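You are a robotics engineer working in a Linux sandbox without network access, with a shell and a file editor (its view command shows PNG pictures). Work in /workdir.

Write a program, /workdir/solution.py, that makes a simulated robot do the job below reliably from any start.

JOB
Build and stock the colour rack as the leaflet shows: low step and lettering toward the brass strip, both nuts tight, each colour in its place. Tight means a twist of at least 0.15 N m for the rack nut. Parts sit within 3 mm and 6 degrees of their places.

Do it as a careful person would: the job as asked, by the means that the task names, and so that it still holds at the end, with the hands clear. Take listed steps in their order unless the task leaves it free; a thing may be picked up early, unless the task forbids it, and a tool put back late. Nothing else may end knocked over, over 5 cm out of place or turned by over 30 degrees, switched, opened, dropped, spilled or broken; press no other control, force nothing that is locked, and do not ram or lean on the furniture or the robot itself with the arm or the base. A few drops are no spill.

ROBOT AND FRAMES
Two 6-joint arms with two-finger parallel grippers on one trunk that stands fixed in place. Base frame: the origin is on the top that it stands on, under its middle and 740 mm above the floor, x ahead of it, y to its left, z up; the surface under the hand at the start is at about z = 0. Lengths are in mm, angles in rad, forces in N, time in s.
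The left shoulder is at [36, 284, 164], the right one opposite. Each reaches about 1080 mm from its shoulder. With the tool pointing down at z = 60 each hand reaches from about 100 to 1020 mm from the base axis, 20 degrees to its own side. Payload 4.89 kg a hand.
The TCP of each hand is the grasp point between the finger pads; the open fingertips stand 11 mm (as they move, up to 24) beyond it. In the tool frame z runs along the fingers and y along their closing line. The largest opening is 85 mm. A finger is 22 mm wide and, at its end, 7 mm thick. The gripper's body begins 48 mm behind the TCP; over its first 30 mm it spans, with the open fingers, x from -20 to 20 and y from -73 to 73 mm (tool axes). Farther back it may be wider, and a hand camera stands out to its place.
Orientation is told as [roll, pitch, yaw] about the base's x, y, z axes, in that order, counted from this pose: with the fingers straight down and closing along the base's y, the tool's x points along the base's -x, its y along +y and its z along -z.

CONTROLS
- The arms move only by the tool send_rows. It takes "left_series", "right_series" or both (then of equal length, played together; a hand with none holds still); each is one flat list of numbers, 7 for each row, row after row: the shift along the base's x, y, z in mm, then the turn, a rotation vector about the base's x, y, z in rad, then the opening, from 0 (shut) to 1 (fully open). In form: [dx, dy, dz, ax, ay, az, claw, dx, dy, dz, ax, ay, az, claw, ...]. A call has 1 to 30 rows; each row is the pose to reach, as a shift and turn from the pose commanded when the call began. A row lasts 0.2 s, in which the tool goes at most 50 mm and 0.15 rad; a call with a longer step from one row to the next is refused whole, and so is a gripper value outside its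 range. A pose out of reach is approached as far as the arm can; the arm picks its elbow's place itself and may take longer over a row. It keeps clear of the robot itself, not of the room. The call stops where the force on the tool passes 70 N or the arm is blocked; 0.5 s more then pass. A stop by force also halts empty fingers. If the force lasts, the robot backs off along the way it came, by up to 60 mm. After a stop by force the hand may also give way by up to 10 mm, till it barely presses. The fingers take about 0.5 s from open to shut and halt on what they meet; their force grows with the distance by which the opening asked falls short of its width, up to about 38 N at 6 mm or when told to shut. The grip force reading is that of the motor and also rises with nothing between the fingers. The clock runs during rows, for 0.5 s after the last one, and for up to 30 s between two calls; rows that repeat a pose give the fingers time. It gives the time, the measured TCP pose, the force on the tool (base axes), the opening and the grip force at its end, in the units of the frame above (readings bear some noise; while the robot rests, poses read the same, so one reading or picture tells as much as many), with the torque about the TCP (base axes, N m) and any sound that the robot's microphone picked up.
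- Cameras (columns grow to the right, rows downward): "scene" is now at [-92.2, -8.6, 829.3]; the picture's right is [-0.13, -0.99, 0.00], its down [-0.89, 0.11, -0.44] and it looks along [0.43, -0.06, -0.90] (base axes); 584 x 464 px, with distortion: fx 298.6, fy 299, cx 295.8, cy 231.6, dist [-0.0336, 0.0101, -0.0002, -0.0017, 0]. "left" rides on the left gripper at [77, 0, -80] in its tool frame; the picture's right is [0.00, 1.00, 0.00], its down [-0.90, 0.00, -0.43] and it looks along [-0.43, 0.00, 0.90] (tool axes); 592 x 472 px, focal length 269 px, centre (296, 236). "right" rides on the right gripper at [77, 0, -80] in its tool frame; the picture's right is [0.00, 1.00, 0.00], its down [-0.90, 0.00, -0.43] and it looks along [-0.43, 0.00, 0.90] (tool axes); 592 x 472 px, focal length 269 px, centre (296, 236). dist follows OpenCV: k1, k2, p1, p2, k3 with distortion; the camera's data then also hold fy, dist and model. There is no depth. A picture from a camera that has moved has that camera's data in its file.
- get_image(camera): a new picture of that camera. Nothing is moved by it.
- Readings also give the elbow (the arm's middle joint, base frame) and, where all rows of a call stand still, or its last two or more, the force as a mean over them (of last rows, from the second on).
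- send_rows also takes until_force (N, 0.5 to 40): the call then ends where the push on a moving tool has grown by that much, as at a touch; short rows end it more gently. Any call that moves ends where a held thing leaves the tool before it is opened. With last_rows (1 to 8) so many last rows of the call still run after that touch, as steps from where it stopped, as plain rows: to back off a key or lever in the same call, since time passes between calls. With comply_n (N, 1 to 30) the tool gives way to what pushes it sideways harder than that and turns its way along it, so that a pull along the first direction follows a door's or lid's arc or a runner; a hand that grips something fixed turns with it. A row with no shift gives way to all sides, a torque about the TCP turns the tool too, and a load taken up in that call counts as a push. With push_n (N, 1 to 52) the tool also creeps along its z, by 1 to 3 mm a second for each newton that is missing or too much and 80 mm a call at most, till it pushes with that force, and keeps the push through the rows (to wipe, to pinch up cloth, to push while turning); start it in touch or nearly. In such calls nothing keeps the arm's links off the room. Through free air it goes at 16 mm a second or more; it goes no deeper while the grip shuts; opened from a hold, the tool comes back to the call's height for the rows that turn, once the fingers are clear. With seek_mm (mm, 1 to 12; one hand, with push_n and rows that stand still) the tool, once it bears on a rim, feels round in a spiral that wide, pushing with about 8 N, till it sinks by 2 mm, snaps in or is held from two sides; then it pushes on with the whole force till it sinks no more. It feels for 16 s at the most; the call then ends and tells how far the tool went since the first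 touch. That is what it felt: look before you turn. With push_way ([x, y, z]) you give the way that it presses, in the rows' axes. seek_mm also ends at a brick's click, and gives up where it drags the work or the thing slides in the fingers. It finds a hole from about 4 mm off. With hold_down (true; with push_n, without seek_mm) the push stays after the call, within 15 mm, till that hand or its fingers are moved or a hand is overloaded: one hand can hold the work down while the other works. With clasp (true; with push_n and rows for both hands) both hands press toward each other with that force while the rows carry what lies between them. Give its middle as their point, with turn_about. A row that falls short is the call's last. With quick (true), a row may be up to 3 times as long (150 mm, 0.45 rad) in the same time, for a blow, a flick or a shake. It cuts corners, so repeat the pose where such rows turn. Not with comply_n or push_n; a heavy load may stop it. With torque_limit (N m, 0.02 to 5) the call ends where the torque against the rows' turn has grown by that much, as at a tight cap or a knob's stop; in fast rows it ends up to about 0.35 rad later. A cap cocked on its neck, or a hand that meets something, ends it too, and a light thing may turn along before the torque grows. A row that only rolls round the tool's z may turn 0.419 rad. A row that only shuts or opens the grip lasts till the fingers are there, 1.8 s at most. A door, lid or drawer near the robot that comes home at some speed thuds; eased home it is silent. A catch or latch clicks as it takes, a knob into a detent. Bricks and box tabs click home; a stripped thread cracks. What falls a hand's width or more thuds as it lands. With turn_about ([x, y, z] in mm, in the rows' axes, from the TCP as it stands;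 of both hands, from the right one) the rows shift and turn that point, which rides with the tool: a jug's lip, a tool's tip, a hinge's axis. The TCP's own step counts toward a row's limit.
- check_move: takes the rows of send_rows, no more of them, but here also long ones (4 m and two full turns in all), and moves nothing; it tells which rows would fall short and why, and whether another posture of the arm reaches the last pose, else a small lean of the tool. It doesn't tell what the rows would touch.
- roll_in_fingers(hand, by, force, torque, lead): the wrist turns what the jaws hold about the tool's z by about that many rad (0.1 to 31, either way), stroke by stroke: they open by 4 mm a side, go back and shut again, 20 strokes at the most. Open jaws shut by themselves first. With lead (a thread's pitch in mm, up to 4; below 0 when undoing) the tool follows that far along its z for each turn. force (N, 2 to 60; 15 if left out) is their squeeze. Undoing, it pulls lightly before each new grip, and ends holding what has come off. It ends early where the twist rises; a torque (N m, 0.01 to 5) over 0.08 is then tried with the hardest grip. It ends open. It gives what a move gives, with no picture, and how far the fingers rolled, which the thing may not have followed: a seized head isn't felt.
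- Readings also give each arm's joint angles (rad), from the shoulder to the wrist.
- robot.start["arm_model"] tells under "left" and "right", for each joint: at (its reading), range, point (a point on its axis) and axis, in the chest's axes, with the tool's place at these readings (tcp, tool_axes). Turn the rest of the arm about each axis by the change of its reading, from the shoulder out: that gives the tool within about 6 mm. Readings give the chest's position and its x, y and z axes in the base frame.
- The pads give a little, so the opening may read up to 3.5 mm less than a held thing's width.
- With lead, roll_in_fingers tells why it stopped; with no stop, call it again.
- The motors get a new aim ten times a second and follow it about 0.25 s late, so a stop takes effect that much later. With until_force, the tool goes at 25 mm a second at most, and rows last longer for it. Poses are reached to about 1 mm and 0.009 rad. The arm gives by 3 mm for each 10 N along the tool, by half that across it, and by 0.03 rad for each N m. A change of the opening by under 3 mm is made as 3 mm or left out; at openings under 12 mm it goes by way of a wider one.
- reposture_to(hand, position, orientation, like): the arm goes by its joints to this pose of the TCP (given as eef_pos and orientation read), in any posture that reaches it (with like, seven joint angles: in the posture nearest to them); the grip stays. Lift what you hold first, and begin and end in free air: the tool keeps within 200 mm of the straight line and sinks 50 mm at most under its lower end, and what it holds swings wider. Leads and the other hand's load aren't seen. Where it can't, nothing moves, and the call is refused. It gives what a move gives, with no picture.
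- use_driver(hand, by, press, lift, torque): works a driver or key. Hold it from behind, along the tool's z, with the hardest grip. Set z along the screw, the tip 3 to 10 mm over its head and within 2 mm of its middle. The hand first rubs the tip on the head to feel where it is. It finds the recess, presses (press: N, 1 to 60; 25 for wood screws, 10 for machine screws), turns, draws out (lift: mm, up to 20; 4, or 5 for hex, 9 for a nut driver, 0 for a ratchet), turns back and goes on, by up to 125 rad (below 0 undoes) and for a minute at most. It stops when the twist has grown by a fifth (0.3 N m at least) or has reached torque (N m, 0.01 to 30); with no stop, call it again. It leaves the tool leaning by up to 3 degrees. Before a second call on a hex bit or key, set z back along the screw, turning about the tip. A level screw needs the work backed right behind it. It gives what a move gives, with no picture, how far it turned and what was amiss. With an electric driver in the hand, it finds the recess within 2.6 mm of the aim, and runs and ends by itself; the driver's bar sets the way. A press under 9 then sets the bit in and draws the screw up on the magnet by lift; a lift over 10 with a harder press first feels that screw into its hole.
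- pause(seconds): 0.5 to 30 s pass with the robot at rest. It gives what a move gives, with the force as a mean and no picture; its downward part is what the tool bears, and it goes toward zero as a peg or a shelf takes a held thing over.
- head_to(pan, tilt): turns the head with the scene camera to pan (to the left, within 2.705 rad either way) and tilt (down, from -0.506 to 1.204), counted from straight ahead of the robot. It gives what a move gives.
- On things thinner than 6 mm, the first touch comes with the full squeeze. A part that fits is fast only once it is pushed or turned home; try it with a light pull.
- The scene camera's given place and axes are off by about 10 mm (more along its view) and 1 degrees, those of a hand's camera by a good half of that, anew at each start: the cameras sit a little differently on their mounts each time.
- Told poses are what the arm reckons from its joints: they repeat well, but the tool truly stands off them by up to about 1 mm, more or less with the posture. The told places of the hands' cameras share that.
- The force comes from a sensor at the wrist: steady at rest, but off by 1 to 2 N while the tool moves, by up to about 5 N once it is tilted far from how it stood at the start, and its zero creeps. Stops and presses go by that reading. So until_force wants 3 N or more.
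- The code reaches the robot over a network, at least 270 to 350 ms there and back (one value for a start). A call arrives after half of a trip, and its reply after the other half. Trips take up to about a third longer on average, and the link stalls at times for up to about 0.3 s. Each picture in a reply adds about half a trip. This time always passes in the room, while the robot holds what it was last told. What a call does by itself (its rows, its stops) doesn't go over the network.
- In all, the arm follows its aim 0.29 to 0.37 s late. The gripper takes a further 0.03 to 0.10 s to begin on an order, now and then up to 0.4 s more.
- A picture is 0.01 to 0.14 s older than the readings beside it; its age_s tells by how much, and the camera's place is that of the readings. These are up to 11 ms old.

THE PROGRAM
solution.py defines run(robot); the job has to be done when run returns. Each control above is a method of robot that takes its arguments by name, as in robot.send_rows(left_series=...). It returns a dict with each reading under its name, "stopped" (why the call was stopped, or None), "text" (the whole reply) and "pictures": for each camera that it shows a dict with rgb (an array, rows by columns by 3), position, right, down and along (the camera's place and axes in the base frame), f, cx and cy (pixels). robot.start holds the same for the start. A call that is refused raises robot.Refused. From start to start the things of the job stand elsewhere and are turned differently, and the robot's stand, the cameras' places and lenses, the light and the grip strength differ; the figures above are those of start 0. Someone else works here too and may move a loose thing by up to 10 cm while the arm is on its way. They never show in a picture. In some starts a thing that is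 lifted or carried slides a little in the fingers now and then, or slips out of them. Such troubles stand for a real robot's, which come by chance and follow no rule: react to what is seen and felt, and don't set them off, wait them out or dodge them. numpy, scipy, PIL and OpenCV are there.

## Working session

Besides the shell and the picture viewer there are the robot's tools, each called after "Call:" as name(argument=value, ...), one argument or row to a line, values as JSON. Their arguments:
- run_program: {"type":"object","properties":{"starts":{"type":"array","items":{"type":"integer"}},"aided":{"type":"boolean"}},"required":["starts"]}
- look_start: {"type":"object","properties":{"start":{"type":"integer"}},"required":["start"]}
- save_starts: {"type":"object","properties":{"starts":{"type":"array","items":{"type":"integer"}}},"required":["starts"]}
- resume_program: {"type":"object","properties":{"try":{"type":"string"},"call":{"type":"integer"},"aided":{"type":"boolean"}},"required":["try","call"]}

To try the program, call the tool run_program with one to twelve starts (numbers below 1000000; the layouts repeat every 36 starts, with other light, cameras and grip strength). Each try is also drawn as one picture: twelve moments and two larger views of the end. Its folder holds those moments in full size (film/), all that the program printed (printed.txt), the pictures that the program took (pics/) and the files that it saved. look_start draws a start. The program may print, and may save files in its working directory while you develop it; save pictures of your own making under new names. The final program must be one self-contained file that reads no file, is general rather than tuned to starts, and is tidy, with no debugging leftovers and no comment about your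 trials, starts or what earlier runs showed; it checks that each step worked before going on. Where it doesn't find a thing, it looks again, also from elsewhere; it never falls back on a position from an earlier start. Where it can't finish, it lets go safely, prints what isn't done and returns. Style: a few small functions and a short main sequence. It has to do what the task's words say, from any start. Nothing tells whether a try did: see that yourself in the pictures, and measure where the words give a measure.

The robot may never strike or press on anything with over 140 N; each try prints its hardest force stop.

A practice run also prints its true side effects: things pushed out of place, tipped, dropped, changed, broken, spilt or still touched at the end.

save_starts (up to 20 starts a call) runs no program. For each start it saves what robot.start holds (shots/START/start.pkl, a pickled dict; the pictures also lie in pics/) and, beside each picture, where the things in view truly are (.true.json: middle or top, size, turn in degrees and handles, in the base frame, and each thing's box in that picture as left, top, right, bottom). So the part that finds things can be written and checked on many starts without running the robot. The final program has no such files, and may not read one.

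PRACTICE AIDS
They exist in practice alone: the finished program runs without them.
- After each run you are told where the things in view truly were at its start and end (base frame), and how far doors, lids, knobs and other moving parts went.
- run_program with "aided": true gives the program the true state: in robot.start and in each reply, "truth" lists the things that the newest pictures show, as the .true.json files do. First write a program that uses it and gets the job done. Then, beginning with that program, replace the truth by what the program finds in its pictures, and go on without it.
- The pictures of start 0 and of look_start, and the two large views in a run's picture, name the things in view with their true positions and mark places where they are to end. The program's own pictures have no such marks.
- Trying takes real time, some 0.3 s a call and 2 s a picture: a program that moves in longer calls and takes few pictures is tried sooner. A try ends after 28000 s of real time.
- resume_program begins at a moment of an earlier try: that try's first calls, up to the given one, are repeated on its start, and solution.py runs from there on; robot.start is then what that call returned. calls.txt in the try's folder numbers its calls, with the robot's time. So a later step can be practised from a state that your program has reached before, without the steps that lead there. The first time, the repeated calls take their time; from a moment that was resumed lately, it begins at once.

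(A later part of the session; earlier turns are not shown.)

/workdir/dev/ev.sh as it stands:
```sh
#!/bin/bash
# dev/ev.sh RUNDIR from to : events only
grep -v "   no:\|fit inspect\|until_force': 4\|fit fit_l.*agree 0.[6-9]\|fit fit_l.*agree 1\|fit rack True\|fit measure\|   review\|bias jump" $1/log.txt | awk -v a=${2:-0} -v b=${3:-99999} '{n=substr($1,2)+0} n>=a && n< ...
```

```bash
cd /workdir && dev/ev.sh runs/038_start18 188 450 | grep -v "lower: True\|picked" | head -50; echo; dev/ev.sh runs/038_start19 255 440 | cut -c1-150 | awk '!/roll_in/ || c++%3==0'
```

```text
[195 387s] send_rows {} z 263.1 F [0.1, -0.3, 0.4] open 35.3 row 5 the held thing left the tool {'heard': 'thud'} 
[195 387s] !! travel the right hand did not arrive: row 5 the held thing left the tool
[207 406s] find shelf True (array([ 509.12, -217.76, 21.5 ]), 'tilt 0.25')
[216 426s] fit fit_loose shelf right agree 0.51 [ 0.03 -0.26 -0.22] [-4. 2. 4.]
[216 426s] fit fit_level shelf right agree 0.51 [0. 0.02 0. ] [-0. 0. 0.]
[219 439s] LOOKED shelf [ 509.12 -217.49 21.26] tilt 14 truth (216, [418.0, -187.0, 45.0], -19.0, 14)
[223 453s] plan right hand [ 473.59 -203.27 51.25 -0.1 -0.02 -0.3 ] w 44 goal [ 404.32 -203.7 91.29 0. -0.25 1.65]
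[224 453s] fit fit_level shelf right agree 0.54 [ 0.26 -0.24 0. ] [-0. 0. -1.]
[226 455s] fit fit_level shelf right agree 0.51 [ 0.12 -0.05 0. ] [0. 0. 1.]
[229 458s] fit fit_level shelf right agree 0.55 [-0.04 -0.25 -0. ] [-0. 0. -1.]
[232 464s] !! travel the right hand has no free way
[233 467s] !! travel the right hand has no free way
[245 488s] find shelf True (array([ 462.75, -200.91, 33.1 ]), 'tilt 0.25')
[257 520s] LOOKED shelf [ 462.88 -201.12 32.82] tilt 14 truth (254, [418.0, -186.0, 45.0], -19.0, 14)
[261 534s] plan right hand [ 464.25 -199.45 53.72 -0.1 -0.02 -0.3 ] w 44 goal [ 401.08 -163.83 91.29 0. -0.25 1.65]
[270 546s] !! travel the right hand has no free way
[271 549s] !! travel the right hand has no free way
[283 570s] find shelf True (array([ 416.41, -184.74, 44.58]), 'tilt 0.25')
[295 601s] LOOKED shelf [ 416.47 -185.05 44.26] tilt 14 truth (292, [418.0, -186.0, 45.0], -19.0, 14)
[299 617s] plan right hand [ 421.08 -184.71 62.27 -0.1 0.23 -0.33] w 44 goal [ 400.76 -159.81 89.26 0. 0. -1.49]
[315 638s] fit fit_held shelf right agree 0.95 [-0.91 -0.09 -2.58] [-0. 3. -0.]
[315 638s] HELD 0.95 [-0.91 -0.09 -2.58 -0. 0. -0. ]
[331 664s] seated [ 0.66 0.64 0. 0. 0. -0.24]
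[331 664s] ==== part 4 shelf
[380 706s] plan right hand [ 271.89 -429.84 26.11 -0. 0.25 0.09] w 44 goal [ 447.95 -159.91 119.1 0. 0.25 -1.49]
[396 728s] fit fit_held shelf right agree 0.95 [-1.07 -0.08 0.96] [ 0. -23. -0.]
[405 745s] seated [ 0.47 -0.02 0. 0. 0. 0.17]
[405 745s] ==== part 5 nut
[408 755s] plan right hand [315.96 286.44 27.94 0. 0. 0. ] w 22.6 goal [438.02 -42.32 132.4 0. 0. 0.08]
[420 770s] fit fit_held nut right agree 0.97 [-0.28 -0.05 -0.15] [-0. 0. -0.]
[424 837s] roll_in_fingers  z 135.6 F [0.3, -0.1, 0.7] open 34.6 {'fingers rolled': 17.977, 'strokes': 7} fingers rolled: 17.977 | strokes: 7
[425 896s] roll_in_fingers  z 133.0 F [0.2, -0.3, 0.2] open 34.6 {'fingers rolled': 15.708, 'strokes': 6} fingers rolled: 15.708 | strokes: 6
[426 930s] roll_in_fingers  z 132.6 F [0.1, -0.3, 0.6] open 34.6 the twist at the wrist rose to the torque asked for {'fingers rolled': 3.997, 'strokes': 4} fingers rolle
[429 933s] seated [-0.21 0.14 -0. 0. 0. 0. ]
[429 933s] ==== part 6 nut
[429 933s] !! plan it is out of reach
[438 950s] find nut True (array([101.88, 0.32, 6.5 ]), 'tilt 0.00')
[441 966s] LOOKED nut [101.88 0.32 6.5 ] tilt 0 truth None
[441 966s] !! plan it is out of reach

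[256 540s] seated [ 0.14 -0.73 0. 0. 0. -0.06]
[256 540s] ==== part 5 nut
[263 569s] plan left hand [414.11 353.2 27.94 0. 0. 0. ] w 22.6 goal [450.95 148.11 133.21 0. 0. -0.03]
[270 577s] picked, opening 22.7 F [-0.7, 0.3, 1.3]
[275 584s] fit fit_held nut left agree 1.00 [-0.1 -0.04 0.22] [0. 0. 0.]
[277 589s] lower: True calls 2 [ 0.13 -0.18 4.32] F [0.1, -0.1, 1.4]
[279 652s] roll_in_fingers  z 134.2 F [-0.2, -1.0, 1.3] open 35.3 {'fingers rolled': 18.675, 'strokes': 7} fingers rolled: 18.675 | strokes: 7
[284 844s] roll_in_fingers  z 129.5 F [0.0, -0.3, 1.5] open 34.7 {'fingers rolled': 12.566, 'strokes': 7} fingers rolled: 12.566 | strokes: 7
[290 1044s] roll_in_fingers  z 129.1 F [0.1, 0.0, 0.8] open 34.4 {'fingers rolled': 8.447, 'strokes': 6} fingers rolled: 8.447 | strokes: 6
[291 1045s] !! tighten it does not get tight
[303 1064s] find nut True (array([449.2 , 148.47, 112.14]), 'tilt 0.20')
[315 1094s] LOOKED nut [449.24 147.94 111.5 ] tilt 0 truth None
[319 1110s] plan left hand [449.24 147.94 132.94 0. 0. 0.01] w 22.6 goal [450.68 147.92 133.23 0. 0. -0.03]
[326 1118s] picked, opening 22.4 F [-0.7, -0.3, 1.7]
[331 1330s] roll_in_fingers  z 129.2 F [-0.5, 0.3, 1.4] open 35.3 {'fingers rolled': 14.888, 'strokes': 7} fingers rolled: 14.888 | strokes: 7
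[337 1547s] roll_in_fingers  z 129.3 F [-1.2, -0.2, 1.2] open 34.4 the twist at the wrist rose to the torque asked for {'fingers rolled': 11.048, 'str
[340 1550s] seated [ 1.11 -0.95 -0. 0. 0. 0. ]
[340 1550s] ==== part 6 nut
[343 1558s] plan left hand [453.43 285.59 27.94 0. 0. -1.18] w 22.6 goal [442.55 -79.81 133.03 0. 0. -0.03]
[350 1566s] picked, opening 22.7 F [-0.4, -0.3, 1.7]
[355 1574s] fit fit_held nut left agree 1.00 [-0.39 0.01 -0.47] [0. 0. 0.]
[357 1580s] lower: True calls 2 [ 0.71 -0.44 4.1 ] F [-0.7, -0.2, 1.7]
[361 1776s] roll_in_fingers  z 132.4 F [-1.3, -0.1, 1.0] open 34.7 {'fingers rolled': 11.572, 'strokes': 6} fingers rolled: 11.572 | strokes: 6
[367 1974s] roll_in_fingers  z 131.9 F [-2.2, -0.3, 0.9] open 34.7 {'fingers rolled': 10.053, 'strokes': 8} fingers rolled: 10.053 | strokes: 8
[370 2055s] !! tighten it does not get tight
[387 2099s] find silver pot True (array([218.47, 79.5 , 20.55]), 'tilt 1.00')
[387 2099s] find nut True (array([442.61, -79.79, 112.71]), 'tilt 0.24')
[399 2133s] LOOKED nut [443.4 -80.29 111.5 ] tilt 0 truth None
[403 2150s] plan right hand [443.4 -80.29 132.94 -0. 0. -0.07] w 22.6 goal [442.9 -79.64 133.93 0. 0. -0.03]
[410 2158s] picked, opening 22.7 F [-1.4, 0.3, -0.6]
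[413 2292s] roll_in_fingers  z 129.4 F [-1.2, 1.6, -1.0] open 34.4 {'fingers rolled': 12.566, 'strokes': 7} fingers rolled: 12.566 | strokes: 7
[419 2453s] roll_in_fingers  z 129.4 F [-0.5, 2.1, -0.7] open 33.9 the twist at the wrist rose to the torque asked for {'fingers rolled': 2.915, 'stro
[422 2456s] seated [-0.2 -1.03 -0. 0. 0. -0. ]
[422 2456s] ==== part 7 back board
[425 2461s] plan right hand [ 636.2 -193.93 123.59 -0.03 0. 1.1 ] w 4 goal [479.22 33.6 194.54 0. 0. 1.54]
[431 2470s] picked, opening 3.9 F [-0.5, 1.9, 0.0]
```

```bash
cd /workdir && wc -l src/*.py && ls dev runs | head -150
```

```text
  129 src/10_geometry.py
  263 src/20_parts.py
  269 src/30_vision.py
  274 src/40_world.py
  176 src/50_arm.py
  519 src/60_job.py
 1630 total
dev:
ba.py
build.sh
crop.py
drops.py
dropsheet.py
e1.py
e2.py
e3.py
e4.py
e5.py
e6.py
ev.sh
fake.py
fit_round.py
fit_side.py
lg.sh
meas.py
mkstate.py
mont.py
off.py
scan_board.py
sheet.py
sub.py
trace.py
xlib.py

runs:
002_start1
004_start0
005_start0
006_start0
007_start0
008_start0
009_start2
009_start8
010_start1
010_start3
010_start4
010_start5
010_start6
010_start8
011_start3
012_start3
013_start1
013_start4
014_start4
015_start4
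016_start4
017_start0
017_start1
017_start2
017_start5
017_start6
017_start7
018_start2
019_start7
020_start0
020_start1
021_start0
021_start1
022_start0
023_start1
024_start1
025_start0
025_start2
025_start4
025_start7
026_start2
027_start4
028_start4
029_start4
030_start4
031_start7
032_start1
032_start2
032_start7
033_start1
034_start1
035_start1
036_start1
037_start1
038_start10
038_start11
038_start12
038_start13
038_start14
038_start15
038_start16
038_start17
038_start18
038_start19
038_start8
038_start9
```

```bash
cd /workdir && cat src/10_geometry.py src/20_parts.py
```

```text
"""Builds the colour rack and stocks it as its leaflet shows.

Lengths are in mm and angles in rad. A pose is a 4 x 4 matrix in the base frame. A hand's frame sits at its TCP,
with y along the closing line and z up while the fingers point down. The rack's frame sits under the middle of the
plinth, with x from the brass strip toward the back board.
"""
import colorsys
from contextlib import suppress
from dataclasses import dataclass, field
from itertools import product
from typing import Callable, Sequence

import cv2
import numpy as np
from scipy.optimize import least_squares, linear_sum_assignment
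from scipy.spatial.transform import Rotation


class Trouble(Exception):
    """A step did not work."""


# ---------------------------------------------------------------- geometry

X, Y, Z, ROLL, PITCH, YAW = range(6)
UP = np.array([0., 0., 1.])


def frame(x=0., y=0., z=0., roll=0., pitch=0., yaw=0.):
    pose = np.eye(4)
    pose[:3, :3] = Rotation.from_euler('xyz', [roll, pitch, yaw]).as_matrix()
    pose[:3, 3] = x, y, z
    return pose


def posed(axes, position):
    return np.block([[axes, np.reshape(position, (3, 1))], [0, 0, 0, 1]])


def coords(pose):
    return np.r_[pose[:3, 3], Rotation.from_matrix(pose[:3, :3]).as_euler('xyz')]


def inv(pose):
    return np.linalg.inv(pose)


def apply(pose, points):
    return np.asarray(points, float) @ pose[:3, :3].T + pose[:3, 3]


def raised(pose, height):
    return frame(z=height) @ pose


def withdrawn(hand, distance):
    """A hand's pose drawn back along its fingers."""
    return hand @ frame(z=distance)


def tilt(pose):
    return float(np.arccos(np.clip(pose[2, 2], -1, 1)))


def heading(pose):
    return float(np.arctan2(pose[1, 0], pose[0, 0]))


def level(pose, z=0.):
    return frame(*pose[:2, 3], z, yaw=heading(pose))


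def wrap(angle):
    return (angle + np.pi) % (2 * np.pi) - np.pi


def unit(vectors):
    return vectors / np.maximum(np.linalg.norm(vectors, axis=-1, keepdims=True), 1e-9)


def gap(a, b):
    """Level distance between two poses."""
    return float(np.linalg.norm(a[:2, 3] - b[:2, 3]))


def ring(radius, z, count=24, x=0., y=0.):
    angles = np.linspace(0, 2 * np.pi, count, endpoint=False)
    return np.column_stack([x + radius * np.cos(angles), y + radius * np.sin(angles), np.full(count, z)])


def corners(box):
    return np.array(list(product(*box)), float)


def skin(boxes, pitch=5.):
    """Points spread over the faces of boxes, each given as its ranges in x, y and z."""
    points = []
    for box in boxes:
        axes = [np.linspace(low, high, int(abs(high - low) / pitch) + 2) for low, high in box]
        grid = np.stack(np.meshgrid(*axes), -1).reshape(-1, 3)
        points.append(grid[((grid == [a[0] for a in axes]) | (grid == [a[-1] for a in axes])).any(1)])
    return np.vstack(points)


def clearance(boxes, pose, points):
    """The least distance of points from boxes that stand at a pose."""
    local = apply(inv(pose), points)
    ranges = np.array(boxes, float)
    local = local[((local > ranges[:, :, 0].min(0) - 40) & (local < ranges[:, :, 1].max(0) + 40)).all(1)]
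    outside = np.maximum(np.maximum(ranges[:, None, :, 0] - local, local - ranges[:, None, :, 1]), 0)
    return float(np.sqrt((outside ** 2).sum(2).min(initial=40 ** 2)))


def hidden_by(box, eye, points, margin=1.):
    """Which points a box hides from an eye."""
    ends = (np.array(box).T + [[-margin], [margin]] - eye)[:, None] / (points - eye + 1e-9)
    enter, leave = ends.min(0).max(1), ends.max(0).min(1)
    return (enter < np.minimum(leave, 1)) & (leave > 0)


def line(start, goal, stride=42.):
    """Poses along a straight line."""
    turn = Rotation.from_matrix(start[:3, :3].T @ goal[:3, :3]).as_rotvec()
    shift = goal[:3, 3] - start[:3, 3]
    count = int(max(np.linalg.norm(shift) / stride, np.linalg.norm(turn) / .13)) + 1
    return [posed(start[:3, :3] @ Rotation.from_rotvec(turn * share).as_matrix(), start[:3, 3] + shift * share)
            for share in np.arange(1, count + 1) / count]


# ---------------------------------------------------------------- shapes
# A shape gives, for an eye in its frame, groups of edge samples: a colour, the points, the way along the edge and
# the way out of the coloured area.

def edge(colour, start, end, out, pitch=5.):
    start, end = np.array(start, float), np.array(end, float)
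    count = max(3, int(np.linalg.norm(end - start) / pitch))
    points = np.linspace(start, end, count + 2)[1:-1]
    return colour, points, np.tile(unit(end - start), (count, 1)), np.tile(out, (count, 1))


def rectangle(colour, xs, ys, z, pitch=6.):
    return ([edge(colour, (xs[0], y, z), (xs[1], y, z), (0, way, 0), pitch) for y, way in zip(ys, (-1, 1))]
            + [edge(colour, (x, ys[0], z), (x, ys[1], z), (way, 0, 0), pitch) for x, way in zip(xs, (-1, 1))])


def circle(colour, radius, z, x=0., count=24):
    out = ring(1, 0, count)
    return colour, ring(radius, z, count, x), np.cross((0, 0, 1), out), out


def plate(colour, profile, half, eye):
    """The silhouette of an upright plate whose profile runs clockwise in x and z. A face that is seen nearly
    edge-on shows no colour and is left out."""
    points = np.insert(np.array(profile + profile[:1], float), 1, 0, axis=1)
    outs = np.cross(unit(np.diff(points, axis=0)), (0, 1, 0))
    facing = ((eye - points[:-1]) * outs).sum(1) > 0
    groups = []
    for start, end, out, rim in zip(points, points[1:], outs, facing):
        for way in np.array([(0, -1, 0), (0, 1, 0)]):
            face = eye @ way > half + .06 * np.linalg.norm(eye - (0, 0, 60))
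            if face != rim:
                groups.append(edge(colour, start + half * way, end + half * way, out if face else way))
    for k in np.flatnonzero(facing != np.roll(facing, 1)):
        if np.cross(outs[k - 1], outs[k])[1] > 0:
            groups.append(edge(colour, points[k] - (0, half, 0), points[k] + (0, half, 0), outs[k - 1] + outs[k]))
    return groups


def lathe(colour, profile, eye, count=40):
    """The silhouette of a convex body that is round about z; its profile lists radii and heights."""
    points = np.vstack([ring(radius, z, 40) for radius, z in profile])
    middle = points.mean(0)
    ahead, *across = np.linalg.svd([middle - eye])[2]
    flat = (points - eye) @ np.transpose(across) / ((points - eye) @ ahead)[:, None]
    hull = cv2.convexHull(np.float32(1000 * flat), returnPoints=False)[:, 0]
    hull = np.r_[hull, hull[0]]
    run = np.r_[0, np.cumsum(np.linalg.norm(np.diff(flat[hull], axis=0), axis=1))]
    steps = np.linspace(0, run[-1], count, endpoint=False)
    outline = np.column_stack([np.interp(steps, run, values) for values in points[hull].T])
    along = unit(np.roll(outline, -1, 0) - np.roll(outline, 1, 0))
    out = unit(np.cross(along, outline - eye))
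    return colour, outline, along, out * np.sign(((outline - middle) * out).sum(1))[:, None]


def can_profile(radius, bottom, top, rim=1.1):
    return [(radius - rim, bottom), (radius - .3 * rim, bottom + .3 * rim), (radius, bottom + rim),
            (radius, top - rim), (radius - .3 * rim, top - .3 * rim), (radius - rim, top)]


def only(group, keep):
    return group[0], *(values[keep] for values in group[1:])


def moved_edges(groups, pose):
    return [(colour, apply(pose, points), along @ pose[:3, :3].T, out @ pose[:3, :3].T)
            for colour, points, along, out in groups]


def edge_probes(groups, offset=3., stride=2):
    """Pairs of points just inside and just outside edges."""
    return [(colour, (points - offset * out)[::stride], (points + offset * out)[::stride])
            for colour, points, _, out in groups]


def plate_probes(colour, spots, beyond):
    """Pairs of points in a plate and in the air, beside it and beyond its profile."""
    inner = np.insert(np.array(spots, float), 1, 0, axis=1)
    return [(colour, inner, inner + shift) for shift in ((0, 14, 8), (0, -14, 8))] + [
        (colour, inner, np.insert(np.array(beyond, float), 1, 0, axis=1))]


def drum_probes(colour, radius, height):
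    """Pairs of points in a cylinder and in the air round and above it."""
    return [(colour, ring(radius - 5, z, 8), ring(radius + 6, z, 8)) for z in (4, height - 4)] + [
        (colour, ring(5, height - 4, 8), ring(9, height + 12, 8))]


# ---------------------------------------------------------------- the parts

COLOURS = {'red': (356, .72), 'orange': (20, .78), 'green': (124, .56), 'blue': (226, .65),
           'black': (0, 0), 'beige': (31, .35), 'purple': (273, .66), 'yellow': (50, .83),
           'gold': (43, .72), 'pink': (333, .42), 'silver': (215, .09), 'teal': (180, .8),
           'brass': (42, .78), 'rose': (350, .38), 'plum': (303, .24), 'mauve': (280, .1)}
SIDE_Y, POCKETS = 114., (75., 25., -25., -75.)
STEPS = (-52.5, 38.), (-5.5, 66.), (41.5, 94.)
FLOORS = 0, 18, 49, 77, 105     # the heights of the table, the plinth and the shelves
SIDE_PROFILE = [(-80, 16), (-80, 36), (-33, 36), (-33, 64), (14, 64), (14, 92), (61, 92), (61, 103), (68, 103),
                (68, 92), (73.2, 92), (73.2, 103), (80, 103), (80, 16), (52, 16), (52, 6.5), (-67, 6.5), (-67, 16)]
BOARD_HALF = [(114, 128), (120, 126.4), (124.4, 122), (126, 116), (126, 0), (117.6, 0), (117.6, 12), (110.4, 12),
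              (110.4, 0)]
BOARD_PROFILE = [(-x, z) for x, z in reversed(BOARD_HALF)] + BOARD_HALF
BOTTLE_PROFILE = [(14, 0), (15, 1), (15, 27), (12.5, 34), (9, 36.5)]
BOTTLE_CAP = (-9, 9), (-9, 9), (37, 68)
LEANS = 0, .25, -.25, .45, -.45, .65
QUARTER = np.pi / 2
TIPPING = .65, .65 - QUARTER    # the farthest that a hand near the table leans toward its camera, and away from it
ALL_ROUND = np.arange(16) * np.pi / 8


def tip_depth(opening):
    """How far the fingertips stand beyond the TCP."""
    return np.sqrt(57.15 ** 2 - (opening / 2 - 5.4) ** 2) - 32.4


class Hold:
    """A way to hold a part: the width between the pads, and the hand's pose in the part's frame. It is given by
    the pinch, the hand's frame moved to 6 mm from the fingertips."""

    def __init__(self, width, pinch, cost=0.):
        self.width, self.pose, self.cost = width, pinch @ frame(z=tip_depth(width) - 6), cost


def pinch(tips, x=0., yaw=0., lean=0.):
    """The pinch on an upright part that has the fingertips at a height."""
    return frame(x, 0, tips + 11 * abs(np.sin(lean)) + 6 * np.cos(lean), pitch=-lean, yaw=yaw)


def round_holds(width, tips, height):
    """Holds on a container: upright, lying, on its head, and from end to end."""
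    return ([Hold(width, pinch(tips, lean=lean)) for lean in (*LEANS, TIPPING[1], QUARTER, -QUARTER)]
            + [Hold(width, frame(z=height, pitch=np.pi) @ pinch(tips, lean=lean)) for lean in TIPPING if width == 30]
            + [Hold(height, frame(z=height / 2, roll=roll), 1) for roll in (QUARTER, -QUARTER)])


def edge_hold(yaw, lean):
    """A hold on both ends of a side's top step, which can be taken while the side lies flat."""
    back = np.sign(lean) * (11 * np.cos(lean) + 6 * abs(np.sin(lean)) - 2)
    return Hold(66, frame(47, 0, 75, yaw=yaw) @ frame(-back, pitch=-lean), 9)


@dataclass(eq=False)
class Kind:
    """What is known of a kind of part."""
    name: str
    shape: Callable
    probes: list
    boxes: list
    holds: Sequence = ()
    turns: Sequence = (0.,)             # the yaws at which it may lie and look different
    symmetry: Sequence = (0.,)          # the yaws at which it looks the same
    entry: float = 6.                   # how far above its place it first meets the rack
    play: Sequence = (2, 2, 0, 0, 0, 0)     # how far it may sit off its place, in each coordinate
    rest: float = 0.                    # the height of its frame before it is picked up
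    stand: Sequence = ()                # boxes round the stand that it is taken from
    rolls: Sequence = (0.,)             # the rolls at which it may come to lie when it falls
    underside: Sequence = ()            # its probes when it lies upside down
    lidded: bool = False                # whether only the seam of a lid tells its top from its bottom

    def __post_init__(self):
        self.round, self.top = len(self.turns) == 1, self.boxes[-1][2][1]
        self.points = skin(self.boxes) if not self.round else np.vstack(
            [ring(xs[1], z, 16) for xs, _, zs in self.boxes for z in np.linspace(*zs, 8)])
        self.middle, self.size = (self.points.min(0) + self.points.max(0)) / 2, np.ptp(self.points, axis=0)
        self.stand_points = skin(self.stand) if self.stand else np.zeros((0, 3))


def plinth_edges(eye):
    slots = [group for y in (-SIDE_Y, SIDE_Y) for group in rectangle('dark', (-64.8, 56.8), (y - 3.8, y + 3.8), 18)]
    return slots + rectangle('brass', (-87, -79), (-90, 90), 18, 9.)


def pocket_edges(eye):
    return [circle('dark', 15.8, 11, x) for x in POCKETS]


def shelf_edges(eye):
    colour, z, pockets = ('light', 11, pocket_edges(eye)) if eye[2] > 5 else ('mauve', 0, [])
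    holes = [circle('dark', 3.3, z, x, 8) for x in (-SIDE_Y, SIDE_Y)]
    rims = [rim for rim in rectangle(colour, (-126, 126), (-22, 22), z, 12.) if (eye - rim[1][0]) @ rim[3][0] < 0]
    return pockets + holes + rims


def nut_edges(eye):
    return [lathe('brass', can_profile(11.1, 4.1, 13.1, .2), eye), circle('dark', 2.7, 13.1, count=16)]


def container(colour, name, height, tips):
    return Kind(f'{colour} {name}', lambda eye: [lathe(colour, can_profile(15, 0, height), eye)],
                drum_probes(colour, 15, height), [((-15, 15), (-15, 15), (0, height))], round_holds(30, tips, height),
                symmetry=ALL_ROUND, rolls=(0, QUARTER), lidded=True)


def bottle(colour):
    def edges(eye):
        body = lathe(colour, BOTTLE_PROFILE, eye)
        return [only(body, ~hidden_by(BOTTLE_CAP, eye, body[1]))] + [circle(colour, 6.6, 68)] * int(eye[2] > 100)

    return Kind(f'{colour} bottle', edges, drum_probes(colour, 15, 28), [((-15, 15), (-15, 15), (0, 35)), BOTTLE_CAP],
                round_holds(17.5, 42, 68), symmetry=ALL_ROUND, rolls=(0, QUARTER))


PLINTH = Kind('plinth', plinth_edges, edge_probes(plinth_edges(None)), [((-90, 90), (-135, 135), (0, 18))],
              turns=np.arange(-.5, .5, .03))
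SIDE = Kind('side', lambda eye: plate('rose', SIDE_PROFILE, 3, eye),
            plate_probes('rose', [(-74, 30), (-45, 30), (-27, 58), (2, 58), (20, 86), (48, 86), (75, 86), (75, 58)],
                         [(-88, 30), (-45, 44), (-41, 58), (2, 72), (6, 86), (48, 102), (88, 86), (88, 58)]),
            [((-80, -33), (-3, 3), (6, 45)), ((-33, 14), (-3, 3), (6, 73)), ((14, 80), (-3, 3), (6, 103)),
             ((35, 40), (-3, 3), (103, 117))],
            [Hold(6, pinch(56, 22)), Hold(6, pinch(56, 22, np.pi), 1)]
            + [edge_hold(yaw, lean) for yaw in (QUARTER, -QUARTER) for lean in TIPPING],
            turns=np.arange(-np.pi, np.pi, .06), entry=10, play=(2, 2, 1, .01, .01, .02),
            stand=[((-84, 82), (-20, 20), (0, 16))], rolls=(0, QUARTER, -QUARTER))
SHELF = Kind('shelf', shelf_edges, edge_probes(pocket_edges(None), 4.), [((-126, 126), (-22, 22), (0, 11))],
             [Hold(44, pinch(1.8, x, lean=lean), abs(x) / 40) for x in (0, -40, 40) for lean in LEANS]
             + [Hold(18.4, pinch(6.2, x, QUARTER), abs(x) / 40 + 3) for x in (0, -50, 50)]
             + [Hold(44, face @ pinch(1.5, x, lean=lean), 1) for x in (-20, 20) for lean in TIPPING
                for face in (frame(), frame(z=11, roll=np.pi))],
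             turns=np.arange(-QUARTER, QUARTER, .05), symmetry=(0, np.pi), entry=25, play=(2, 2, 1, .01, .01, .02),
             underside=edge_probes(rectangle('mauve', (-126, 126), (-22, 22), 0, 10.), 7., 1))
BOARD = Kind('back board', lambda eye: plate('plum', BOARD_PROFILE, 2, eye),
             plate_probes('plum', list(product((-119, 119), (40, 80))) + list(product(range(-100, 101, 40), [121])),
                          list(product((-135, 135), (40, 80))) + list(product(range(-100, 101, 40), [138]))),
             [((-126, 126), (-2, 2), (0, 128))], [Hold(4, pinch(94, yaw=yaw)) for yaw in (0, np.pi)],
             turns=np.arange(-np.pi, 0, .04), entry=30, play=(2, 0, 1, .04, .01, .02), rest=5,
             stand=[((-80, 80), (-31, 31), (-5, 2)), ((-80, 80), (-14, 14), (2, 20))])
NUT = Kind('nut', nut_edges, drum_probes('brass', 11.1, 13), [((-11.5, 11.5), (-11.5, 11.5), (0, 13))],
           [Hold(22.6, pinch(3.5)), Hold(22.6, pinch(8), 5)], symmetry=ALL_ROUND, entry=14)
ROWS = [{colour: container(colour, 'pot', 26, 9) for colour in ('gold', 'pink', 'silver', 'teal')},
        {colour: container(colour, 'jar', 42, 18) for colour in ('black', 'beige', 'purple', 'yellow')},
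        {colour: bottle(colour) for colour in ('red', 'orange', 'green', 'blue')}]

# The discs of the leaflet's plan, by row and from left to right, in a frame on the table under the plan's middle.
DISCS = np.array([[(9. * row, 19.1 * column, 42.4 + 15.4 * row) for column in (1.5, .5, -.5, -1.5)]
                  for row in (-1, 0, 1)])
LEAN = frame(pitch=-np.pi / 3)
BACKDROP = [((-24 + 15 * k, 140), (-112, 314), (26 * k, 26 * k + 26)) for k in range(11)] + [
    ((183, 190), (-800, 800), (0, 600))]


def plan_edges(eye):
    return [group for disc in DISCS.reshape(-1, 3) for group in moved_edges([circle('ink', 6, 0, count=10)],
                                                                            frame(*disc) @ LEAN)]


def hand_boxes(opening):
    """Pads, finger links, palm, camera and body of a hand."""
    pad, tip = opening / 2, -tip_depth(opening)
    finger = [((-11, 11), (pad, pad + 7.5), (tip, tip + 6)), ((-11, 11), (pad, pad + 13.5), (tip + 6, tip + 40)),
              ((-16, 16), (pad, pad + 33), (tip + 40, 50)), ((-20, 20), (0, max(67, pad + 33)), (50, 95))]
    mirrored = [(xs, (-ys[1], -ys[0]), zs) for xs, ys, zs in finger]
    return finger + mirrored + [((-99, 55), (-18, 18), (82, 125)), ((-48, 48), (-48, 48), (98, 300))]


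def lowest(boxes, pose):
    return min(apply(pose, corners(box))[:, 2].min() for box in boxes)


def finger_edges(eye):
    return [group for y in (-43.1, 43.1) for group in (edge('dark', (-8, y, -11), (8, y, -11), (0, 0, -1), 2.),
                                                       edge('dark', (11.2, y, -7), (11.2, y, 24), (1, 0, 0), 3.))]
```

```bash
cd /workdir && cat src/30_vision.py
```

```text
# ---------------------------------------------------------------- seeing

MOUNT = np.array([[0, .90345, .4287, -76.9], [1, 0, 0, 0], [0, .4287, -.90345, 80.1], [0, 0, 0, 1]])
SHADES = {'dark': (-.3, -.5, -.2), 'light': (.3, .5, .2), 'ink': (-.1, -.5, -.4), 'black': (-.3, -.5, -.2),
          'silver': (-1.7, .3, 2.2), 'rose': (.6, -1.5, .9), 'mauve': (1.5, -4, 2.5)}


def weights(colour):
    """The mix of red, green and blue that sets a colour off from grey."""
    if colour in SHADES:
        return np.float32(SHADES[colour])
    rgb = np.array(colorsys.hsv_to_rgb(COLOURS[colour][0] / 360, COLOURS[colour][1], 1))
    return np.float32(unit(rgb - rgb.mean()) * 1.5)


def likeness(rgb, colour):
    """How much each pixel looks like a colour, from 0 to 1."""
    hue, saturation, value = cv2.split(cv2.cvtColor(np.float32(rgb), cv2.COLOR_RGB2HSV))
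    if colour == 'black':
        return np.clip((.55 - value) / .25, 0, 1) * (saturation < .3)
    wanted, strength = COLOURS[colour]
    off = ((hue - wanted + 180) % 360 - 180) / (9 + 2 / strength)
    return np.exp(-off ** 2) * np.interp(saturation / strength, (.3, .75, 1.4, 2.2), (0, 1, 1, 0)).astype(np.float32)


class View:
    """A picture from a hand's camera, with the camera's corrected pose."""

    def __init__(self, picture, arm):
        self.arm, self.opening = arm, arm.opening
        axes = np.column_stack([picture[key] for key in ('right', 'down', 'along')])
        self.told = posed(Rotation.from_matrix(axes).as_matrix(), picture['position'])
        self.focal, self.centre = picture['f'], np.array([picture['cx'], picture['cy']]) - .5
        self.rgb = np.asarray(picture['rgb'], np.float32)
        self.hidden = np.zeros(self.rgb.shape[:2], np.uint8)
        pixels = self.rgb[:270:3, ::3].reshape(-1, 3)
        self.rgb /= np.median(pixels[np.ptp(pixels, axis=1) < .25 * pixels.max(1)], axis=0) + 1

    @property
    def hand(self):
        return self.arm.frame_error @ self.told @ inv(MOUNT)

    @property
    def camera(self):
        return self.arm.frame_error @ self.told @ self.arm.mount_error

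    def project(self, points, camera=None):
        local = apply(inv(self.camera if camera is None else camera), points)
        return local[..., :2] / np.maximum(local[..., 2:], 1) * self.focal + self.centre

    def shows(self, points):
        return (sample(np.float32(self.hidden), self.project(points)[None]) == 0).all()

    def distance(self, points):
        return np.linalg.norm(points - self.camera[:3, 3])

    def hide(self, points):
        """Leave out the part of the picture that a convex body covers."""
        hull = cv2.convexHull(np.clip(self.project(points), -3000, 3000).round().astype(np.int32))
        cv2.fillConvexPoly(self.hidden, hull, 1)
        cv2.polylines(self.hidden, [hull], True, 1, 3)

    def hide_hand(self, other=None):
        """Leave out the fingers of the hand that took the picture, or of the other arm."""
        pose, opening = (other.pose, other.opening) if other else (self.hand, self.opening)
        for box in hand_boxes(opening)[:-2]:
            self.hide(apply(pose, corners(box)))
        return self

    def cue(self, colour, strict=False):
        """One number for each pixel, higher on things of that colour; NaN where the picture is hidden."""
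        if strict and colour in COLOURS:
            image = likeness(cv2.blur(self.rgb, (3, 3)), colour)
        else:
            image = self.rgb @ weights(colour) * (4 if strict else 1)
        image[self.hidden > 0] = np.nan
        return image


def sample(image, pixels):
    return cv2.remap(image, np.float32(pixels), None, cv2.INTER_LINEAR, borderValue=(np.nan,) * 4)


class Map:
    """What several views show on level planes round a pose."""

    def __init__(self, views, around, span, step=3.):
        self.views, self.around, self.step, self.rays = views, around, step, {}
        self.axes = [np.arange(-half, half + 1, step) for half in span]

    def layer(self, images, z):
        """The images as they fall on the plane at height z, the nearer views counting more."""
        grid = np.stack(np.meshgrid(*self.axes, z, indexing='ij'), -1)[:, :, 0]
        total = count = 0
        for view, image in zip(self.views, images):
            to_camera = inv(view.camera) @ self.around
            x, y, depth = cv2.split(cv2.transform(np.float32(grid), to_camera[:3]))
            scale = np.float32(view.focal) / np.maximum(depth, 1)
            values = sample(image, cv2.merge([x * scale, y * scale]) + np.float32(view.centre))
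            weight = np.isfinite(values) / (x * x + y * y + depth * depth)
            total, count = total + cv2.patchNaNs(values, 0) * weight, count + weight
        return np.float32(total / np.where(count > 1e-6, count, np.nan))

    def search(self, probes, turns=(0.,), count=1):
        """The poses at which a part's probes show best, each with a score of up to 1. A probe is a colour, points
        that should have it, and as many points nearby that should not."""
        margin = int(max(np.linalg.norm(outer[:, :2], axis=1).max() for _, _, outer in probes) / self.step) + 3
        rows, columns = map(len, self.axes)
        layers = {}
        for colour in {probe[0] for probe in probes}:
            images = [view.cue(colour, strict=True) for view in self.views]
            for z in {z for probe in probes if probe[0] == colour for z in np.vstack(probe[1:])[:, 2].round()}:
                layers[colour, z] = np.pad(self.layer(images, z), margin, constant_values=np.nan)

        def window(colour, point):
            i, j = (point[:2] / self.step).round().astype(int) + margin
            return layers[colour, point[2].round()][i:i + rows, j:j + columns]

        best, best_turn = np.full((rows, columns), -1.), np.zeros((rows, columns))
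        for turn in turns:
            score = sum(np.clip(cv2.patchNaNs(window(colour, a) - window(colour, b), 0), -1, 1)
                        for colour, *pairs in probes for a, b in zip(*apply(frame(yaw=turn), pairs)))
            score /= sum(len(probe[1]) for probe in probes)
            best_turn[score > best] = turn
            best = np.maximum(best, score)
        found = []
        for _ in range(count):
            i, j = np.unravel_index(best.argmax(), best.shape)
            x, y = self.axes[0][i], self.axes[1][j]
            found.append((self.around @ frame(x, y, yaw=best_turn[i, j]), best[i, j]))
            best[np.hypot(*np.meshgrid(self.axes[0] - x, self.axes[1] - y, indexing='ij')) < 28] = -1
        return found


class Scatter:
    """A search for a part in any attitude: random poses, of which the best are varied round after round."""

    def __init__(self, views, kind, probes, rolls):
        self.views, self.kind, self.probes, self.rolls = views, kind, probes, rolls
        self.random = np.random.default_rng(0)
        self.images = {colour: [view.cue(colour, strict=True) for view in views]
                       for colour in {probe[0] for probe in probes}}

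    def score(self, turns, middles):
        """How well the part's probes show at each pose, up to 1."""
        total = 0
        for colour, *pairs in self.probes:
            pairs = [(points - self.kind.middle) @ turns.transpose(0, 2, 1) + middles[:, None] for points in pairs]
            for view, image in zip(self.views, self.images[colour]):
                inner, outer = (sample(image, view.project(points)) for points in pairs)
                total += np.nan_to_num(np.clip(inner - outer, -1, 1)).sum(1)
        return total / len(self.views) / sum(len(probe[1]) for probe in self.probes)

    def throw(self, around, span, count=20000, keep=150):
        """The best of many poses in which the part rests on the table or at a height of the rack."""
        turns = Rotation.from_euler('xz', np.column_stack([self.random.choice(self.rolls, count),
                                                           self.random.uniform(0, 2 * np.pi, count)])).as_matrix()
        heights = self.random.choice((0, 0, *FLOORS), count) + abs(turns[:, 2]) @ self.kind.size / 2
        middles = np.column_stack([around[:2, 3] + self.random.uniform(-1, 1, (count, 2)) * span, heights])
        best = np.argsort(-self.score(turns, middles))[:keep]
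        return turns[best], middles[best]

    def search(self, around, span, count=10):
        throws = [self.throw(around, span) for _ in range(int(np.prod(span) / 2e4) + 1)]
        turns, middles = map(np.concatenate, zip(*throws))
        scores = self.score(turns, middles)
        for reach in np.geomspace(12, 1, 60):
            spins = self.random.normal(0, 1.5 * reach / self.kind.size.max(), middles.shape)
            shifts = self.random.normal(0, reach / 2, middles.shape)
            new = Rotation.from_rotvec(spins).as_matrix() @ turns, middles + shifts
            better = (fresh := self.score(*new)) > scores
            turns[better], middles[better], scores[better] = new[0][better], new[1][better], fresh[better]
        found = []
        while len(found) < count and scores.max() > 0:
            best = scores.argmax()
            pose = posed(turns[best], middles[best])
            found.append((pose @ frame(*-self.kind.middle), scores[best]))
            scores[(np.linalg.norm(middles - middles[best], axis=1) < 12) & (turns[:, :, 2] @ pose[:3, 2] > .85)] = 0
        return found


def match(view, shape, pose, reach):
    """For the shape's edge points in view: each point, the pixel at which an edge crosses its normal, that normal,
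    and whether the edge is distinct."""
    offsets = np.arange(-reach - 1.5, reach + 1.6, .5)
    groups = shape(apply(inv(pose), view.camera[:3, 3]))
    images = {colour: view.cue(colour) for colour in {group[0] for group in groups}}
    parts = [[np.zeros((0, 3)), np.zeros((0, 2)), np.zeros((0, 2)), np.zeros(0, bool)]]
    for colour, points, along, out in groups:
        pixels = view.project(apply(pose, points))
        tangents = unit(view.project(apply(pose, points + along)) - pixels)
        normals = tangents[:, ::-1] * [1, -1]
        normals *= np.sign(((view.project(apply(pose, points + out)) - pixels) * normals).sum(1))[:, None]
        lines = pixels[:, None] + offsets[:, None] * normals[:, None]
        profile = np.mean([sample(images[colour], lines + k * tangents[:, None]) for k in (-1, 0, 1)], 0)
        shown = np.isfinite(profile).all(1)
        profile = np.nan_to_num(profile)
        fall = profile[:, :-4] + profile[:, 1:-3] - profile[:, 3:-1] - profile[:, 4:]
        peak = 1 + (fall * (1 - .3 * (offsets[2:-2] / reach) ** 2))[:, 1:-1].argmax(1)
        before, best, after = [fall[np.arange(len(fall)), peak + k] for k in (-1, 0, 1)]
        fine = np.clip(.5 * (after - before) / np.maximum(2 * best - before - after, 1e-6), -1, 1)
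        hits = pixels + (offsets[2:-2][peak] + .5 * fine)[:, None] * normals
        parts.append([values[shown] for values in (points, hits, normals, best > .07)])
    return [np.concatenate(column) for column in zip(*parts)]


def misfit(view, matched, pose, camera=None):
    points, hits, normals, distinct = matched
    return ((view.project(apply(pose, points), camera) - hits) * normals).sum(1) * distinct


def agreement(views, shape, pose):
    """The share of a shape's edges in view that the pictures show where the pose puts them."""
    matches = [match(view, shape, pose, 2) for view in views]
    agree = np.concatenate([(abs(misfit(view, matched, pose)) < 1) & matched[3]
                            for view, matched in zip(views, matches)])
    return agree.sum() / max(len(agree), 16)


def refine(views, shape, pose, slack=(5, 5, 0, 0, 0, .1), reaches=(6, 3, 2)):
    """Fit a shape's edges to pictures; slack is how far the pose may be off in each of its own six coordinates."""
    free = np.flatnonzero(slack)
    scale, step = np.eye(6)[:, free] * np.array(slack)[free], np.zeros(len(free))

    def moved(values):
        return pose @ frame(*scale @ values)

    def errors(values, matches, usual):
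        off = np.concatenate([misfit(view, matched, moved(values)) for view, matched in zip(views, matches)])
        return np.r_[np.sign(off) * usual * np.sqrt(np.log1p((off / usual) ** 2)), values]

    for reach in reaches:
        matches = [match(view, shape, moved(step), reach) for view in views]
        step = least_squares(errors, step, max_nfev=15, args=(matches, .2 * reach)).x
    return moved(step)


def spot_plinth(view, around, span, turn):
    """The plinth's pose as one view shows it, with a camera that may sit well off its told place."""
    found = [Map([view], raised(around, z), span).search(PLINTH.probes, np.arange(-turn, turn, .03))[0]
             for z in range(-28, 29, 7)]
    return refine([view], plinth_edges, max(found, key=lambda item: item[1])[0], (5, 5, 5, .03, .03, .1))


def calibrate(arm, views, plinth):
    """Find how the camera truly sits on the hand from views of the plinth and the open fingers. Gives the
    plinth's pose."""
    sightings = [(view, plinth_edges, spot_plinth(view, plinth, (140, 170), .09)) for view in views]
    start, plinth = arm.mount_error, frame(*plinth[:2, 3], yaw=coords(plinth)[YAW])
    scale, values = np.array([8, 8, 8, .012, .012, .012, 20, 20, 1, .1]), np.zeros(10)

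    def unpack(values):
        full = values * scale
        return start @ frame(*full[:6]), plinth @ frame(*full[6:9], yaw=full[9])

    def errors(values):
        mount, pose = unpack(values)
        return np.concatenate([misfit(view, matched, pose if shape is plinth_edges else view.hand,
                                      arm.frame_error @ view.told @ mount)
                               for (view, shape, _), matched in zip(sightings, matches)] + [.5 * values])

    for loss, reach in ('soft_l1', 2), ('soft_l1', 5), ('cauchy', 2), ('cauchy', 2):
        matches = [match(*sighting, reach) for sighting in sightings]
        values = least_squares(errors, values, loss=loss, f_scale=.4).x
        arm.mount_error, pose = unpack(values)
        sightings = [(view, plinth_edges, pose) for view in views] + [(view, finger_edges, view.hand) for view in views]
    return pose
```

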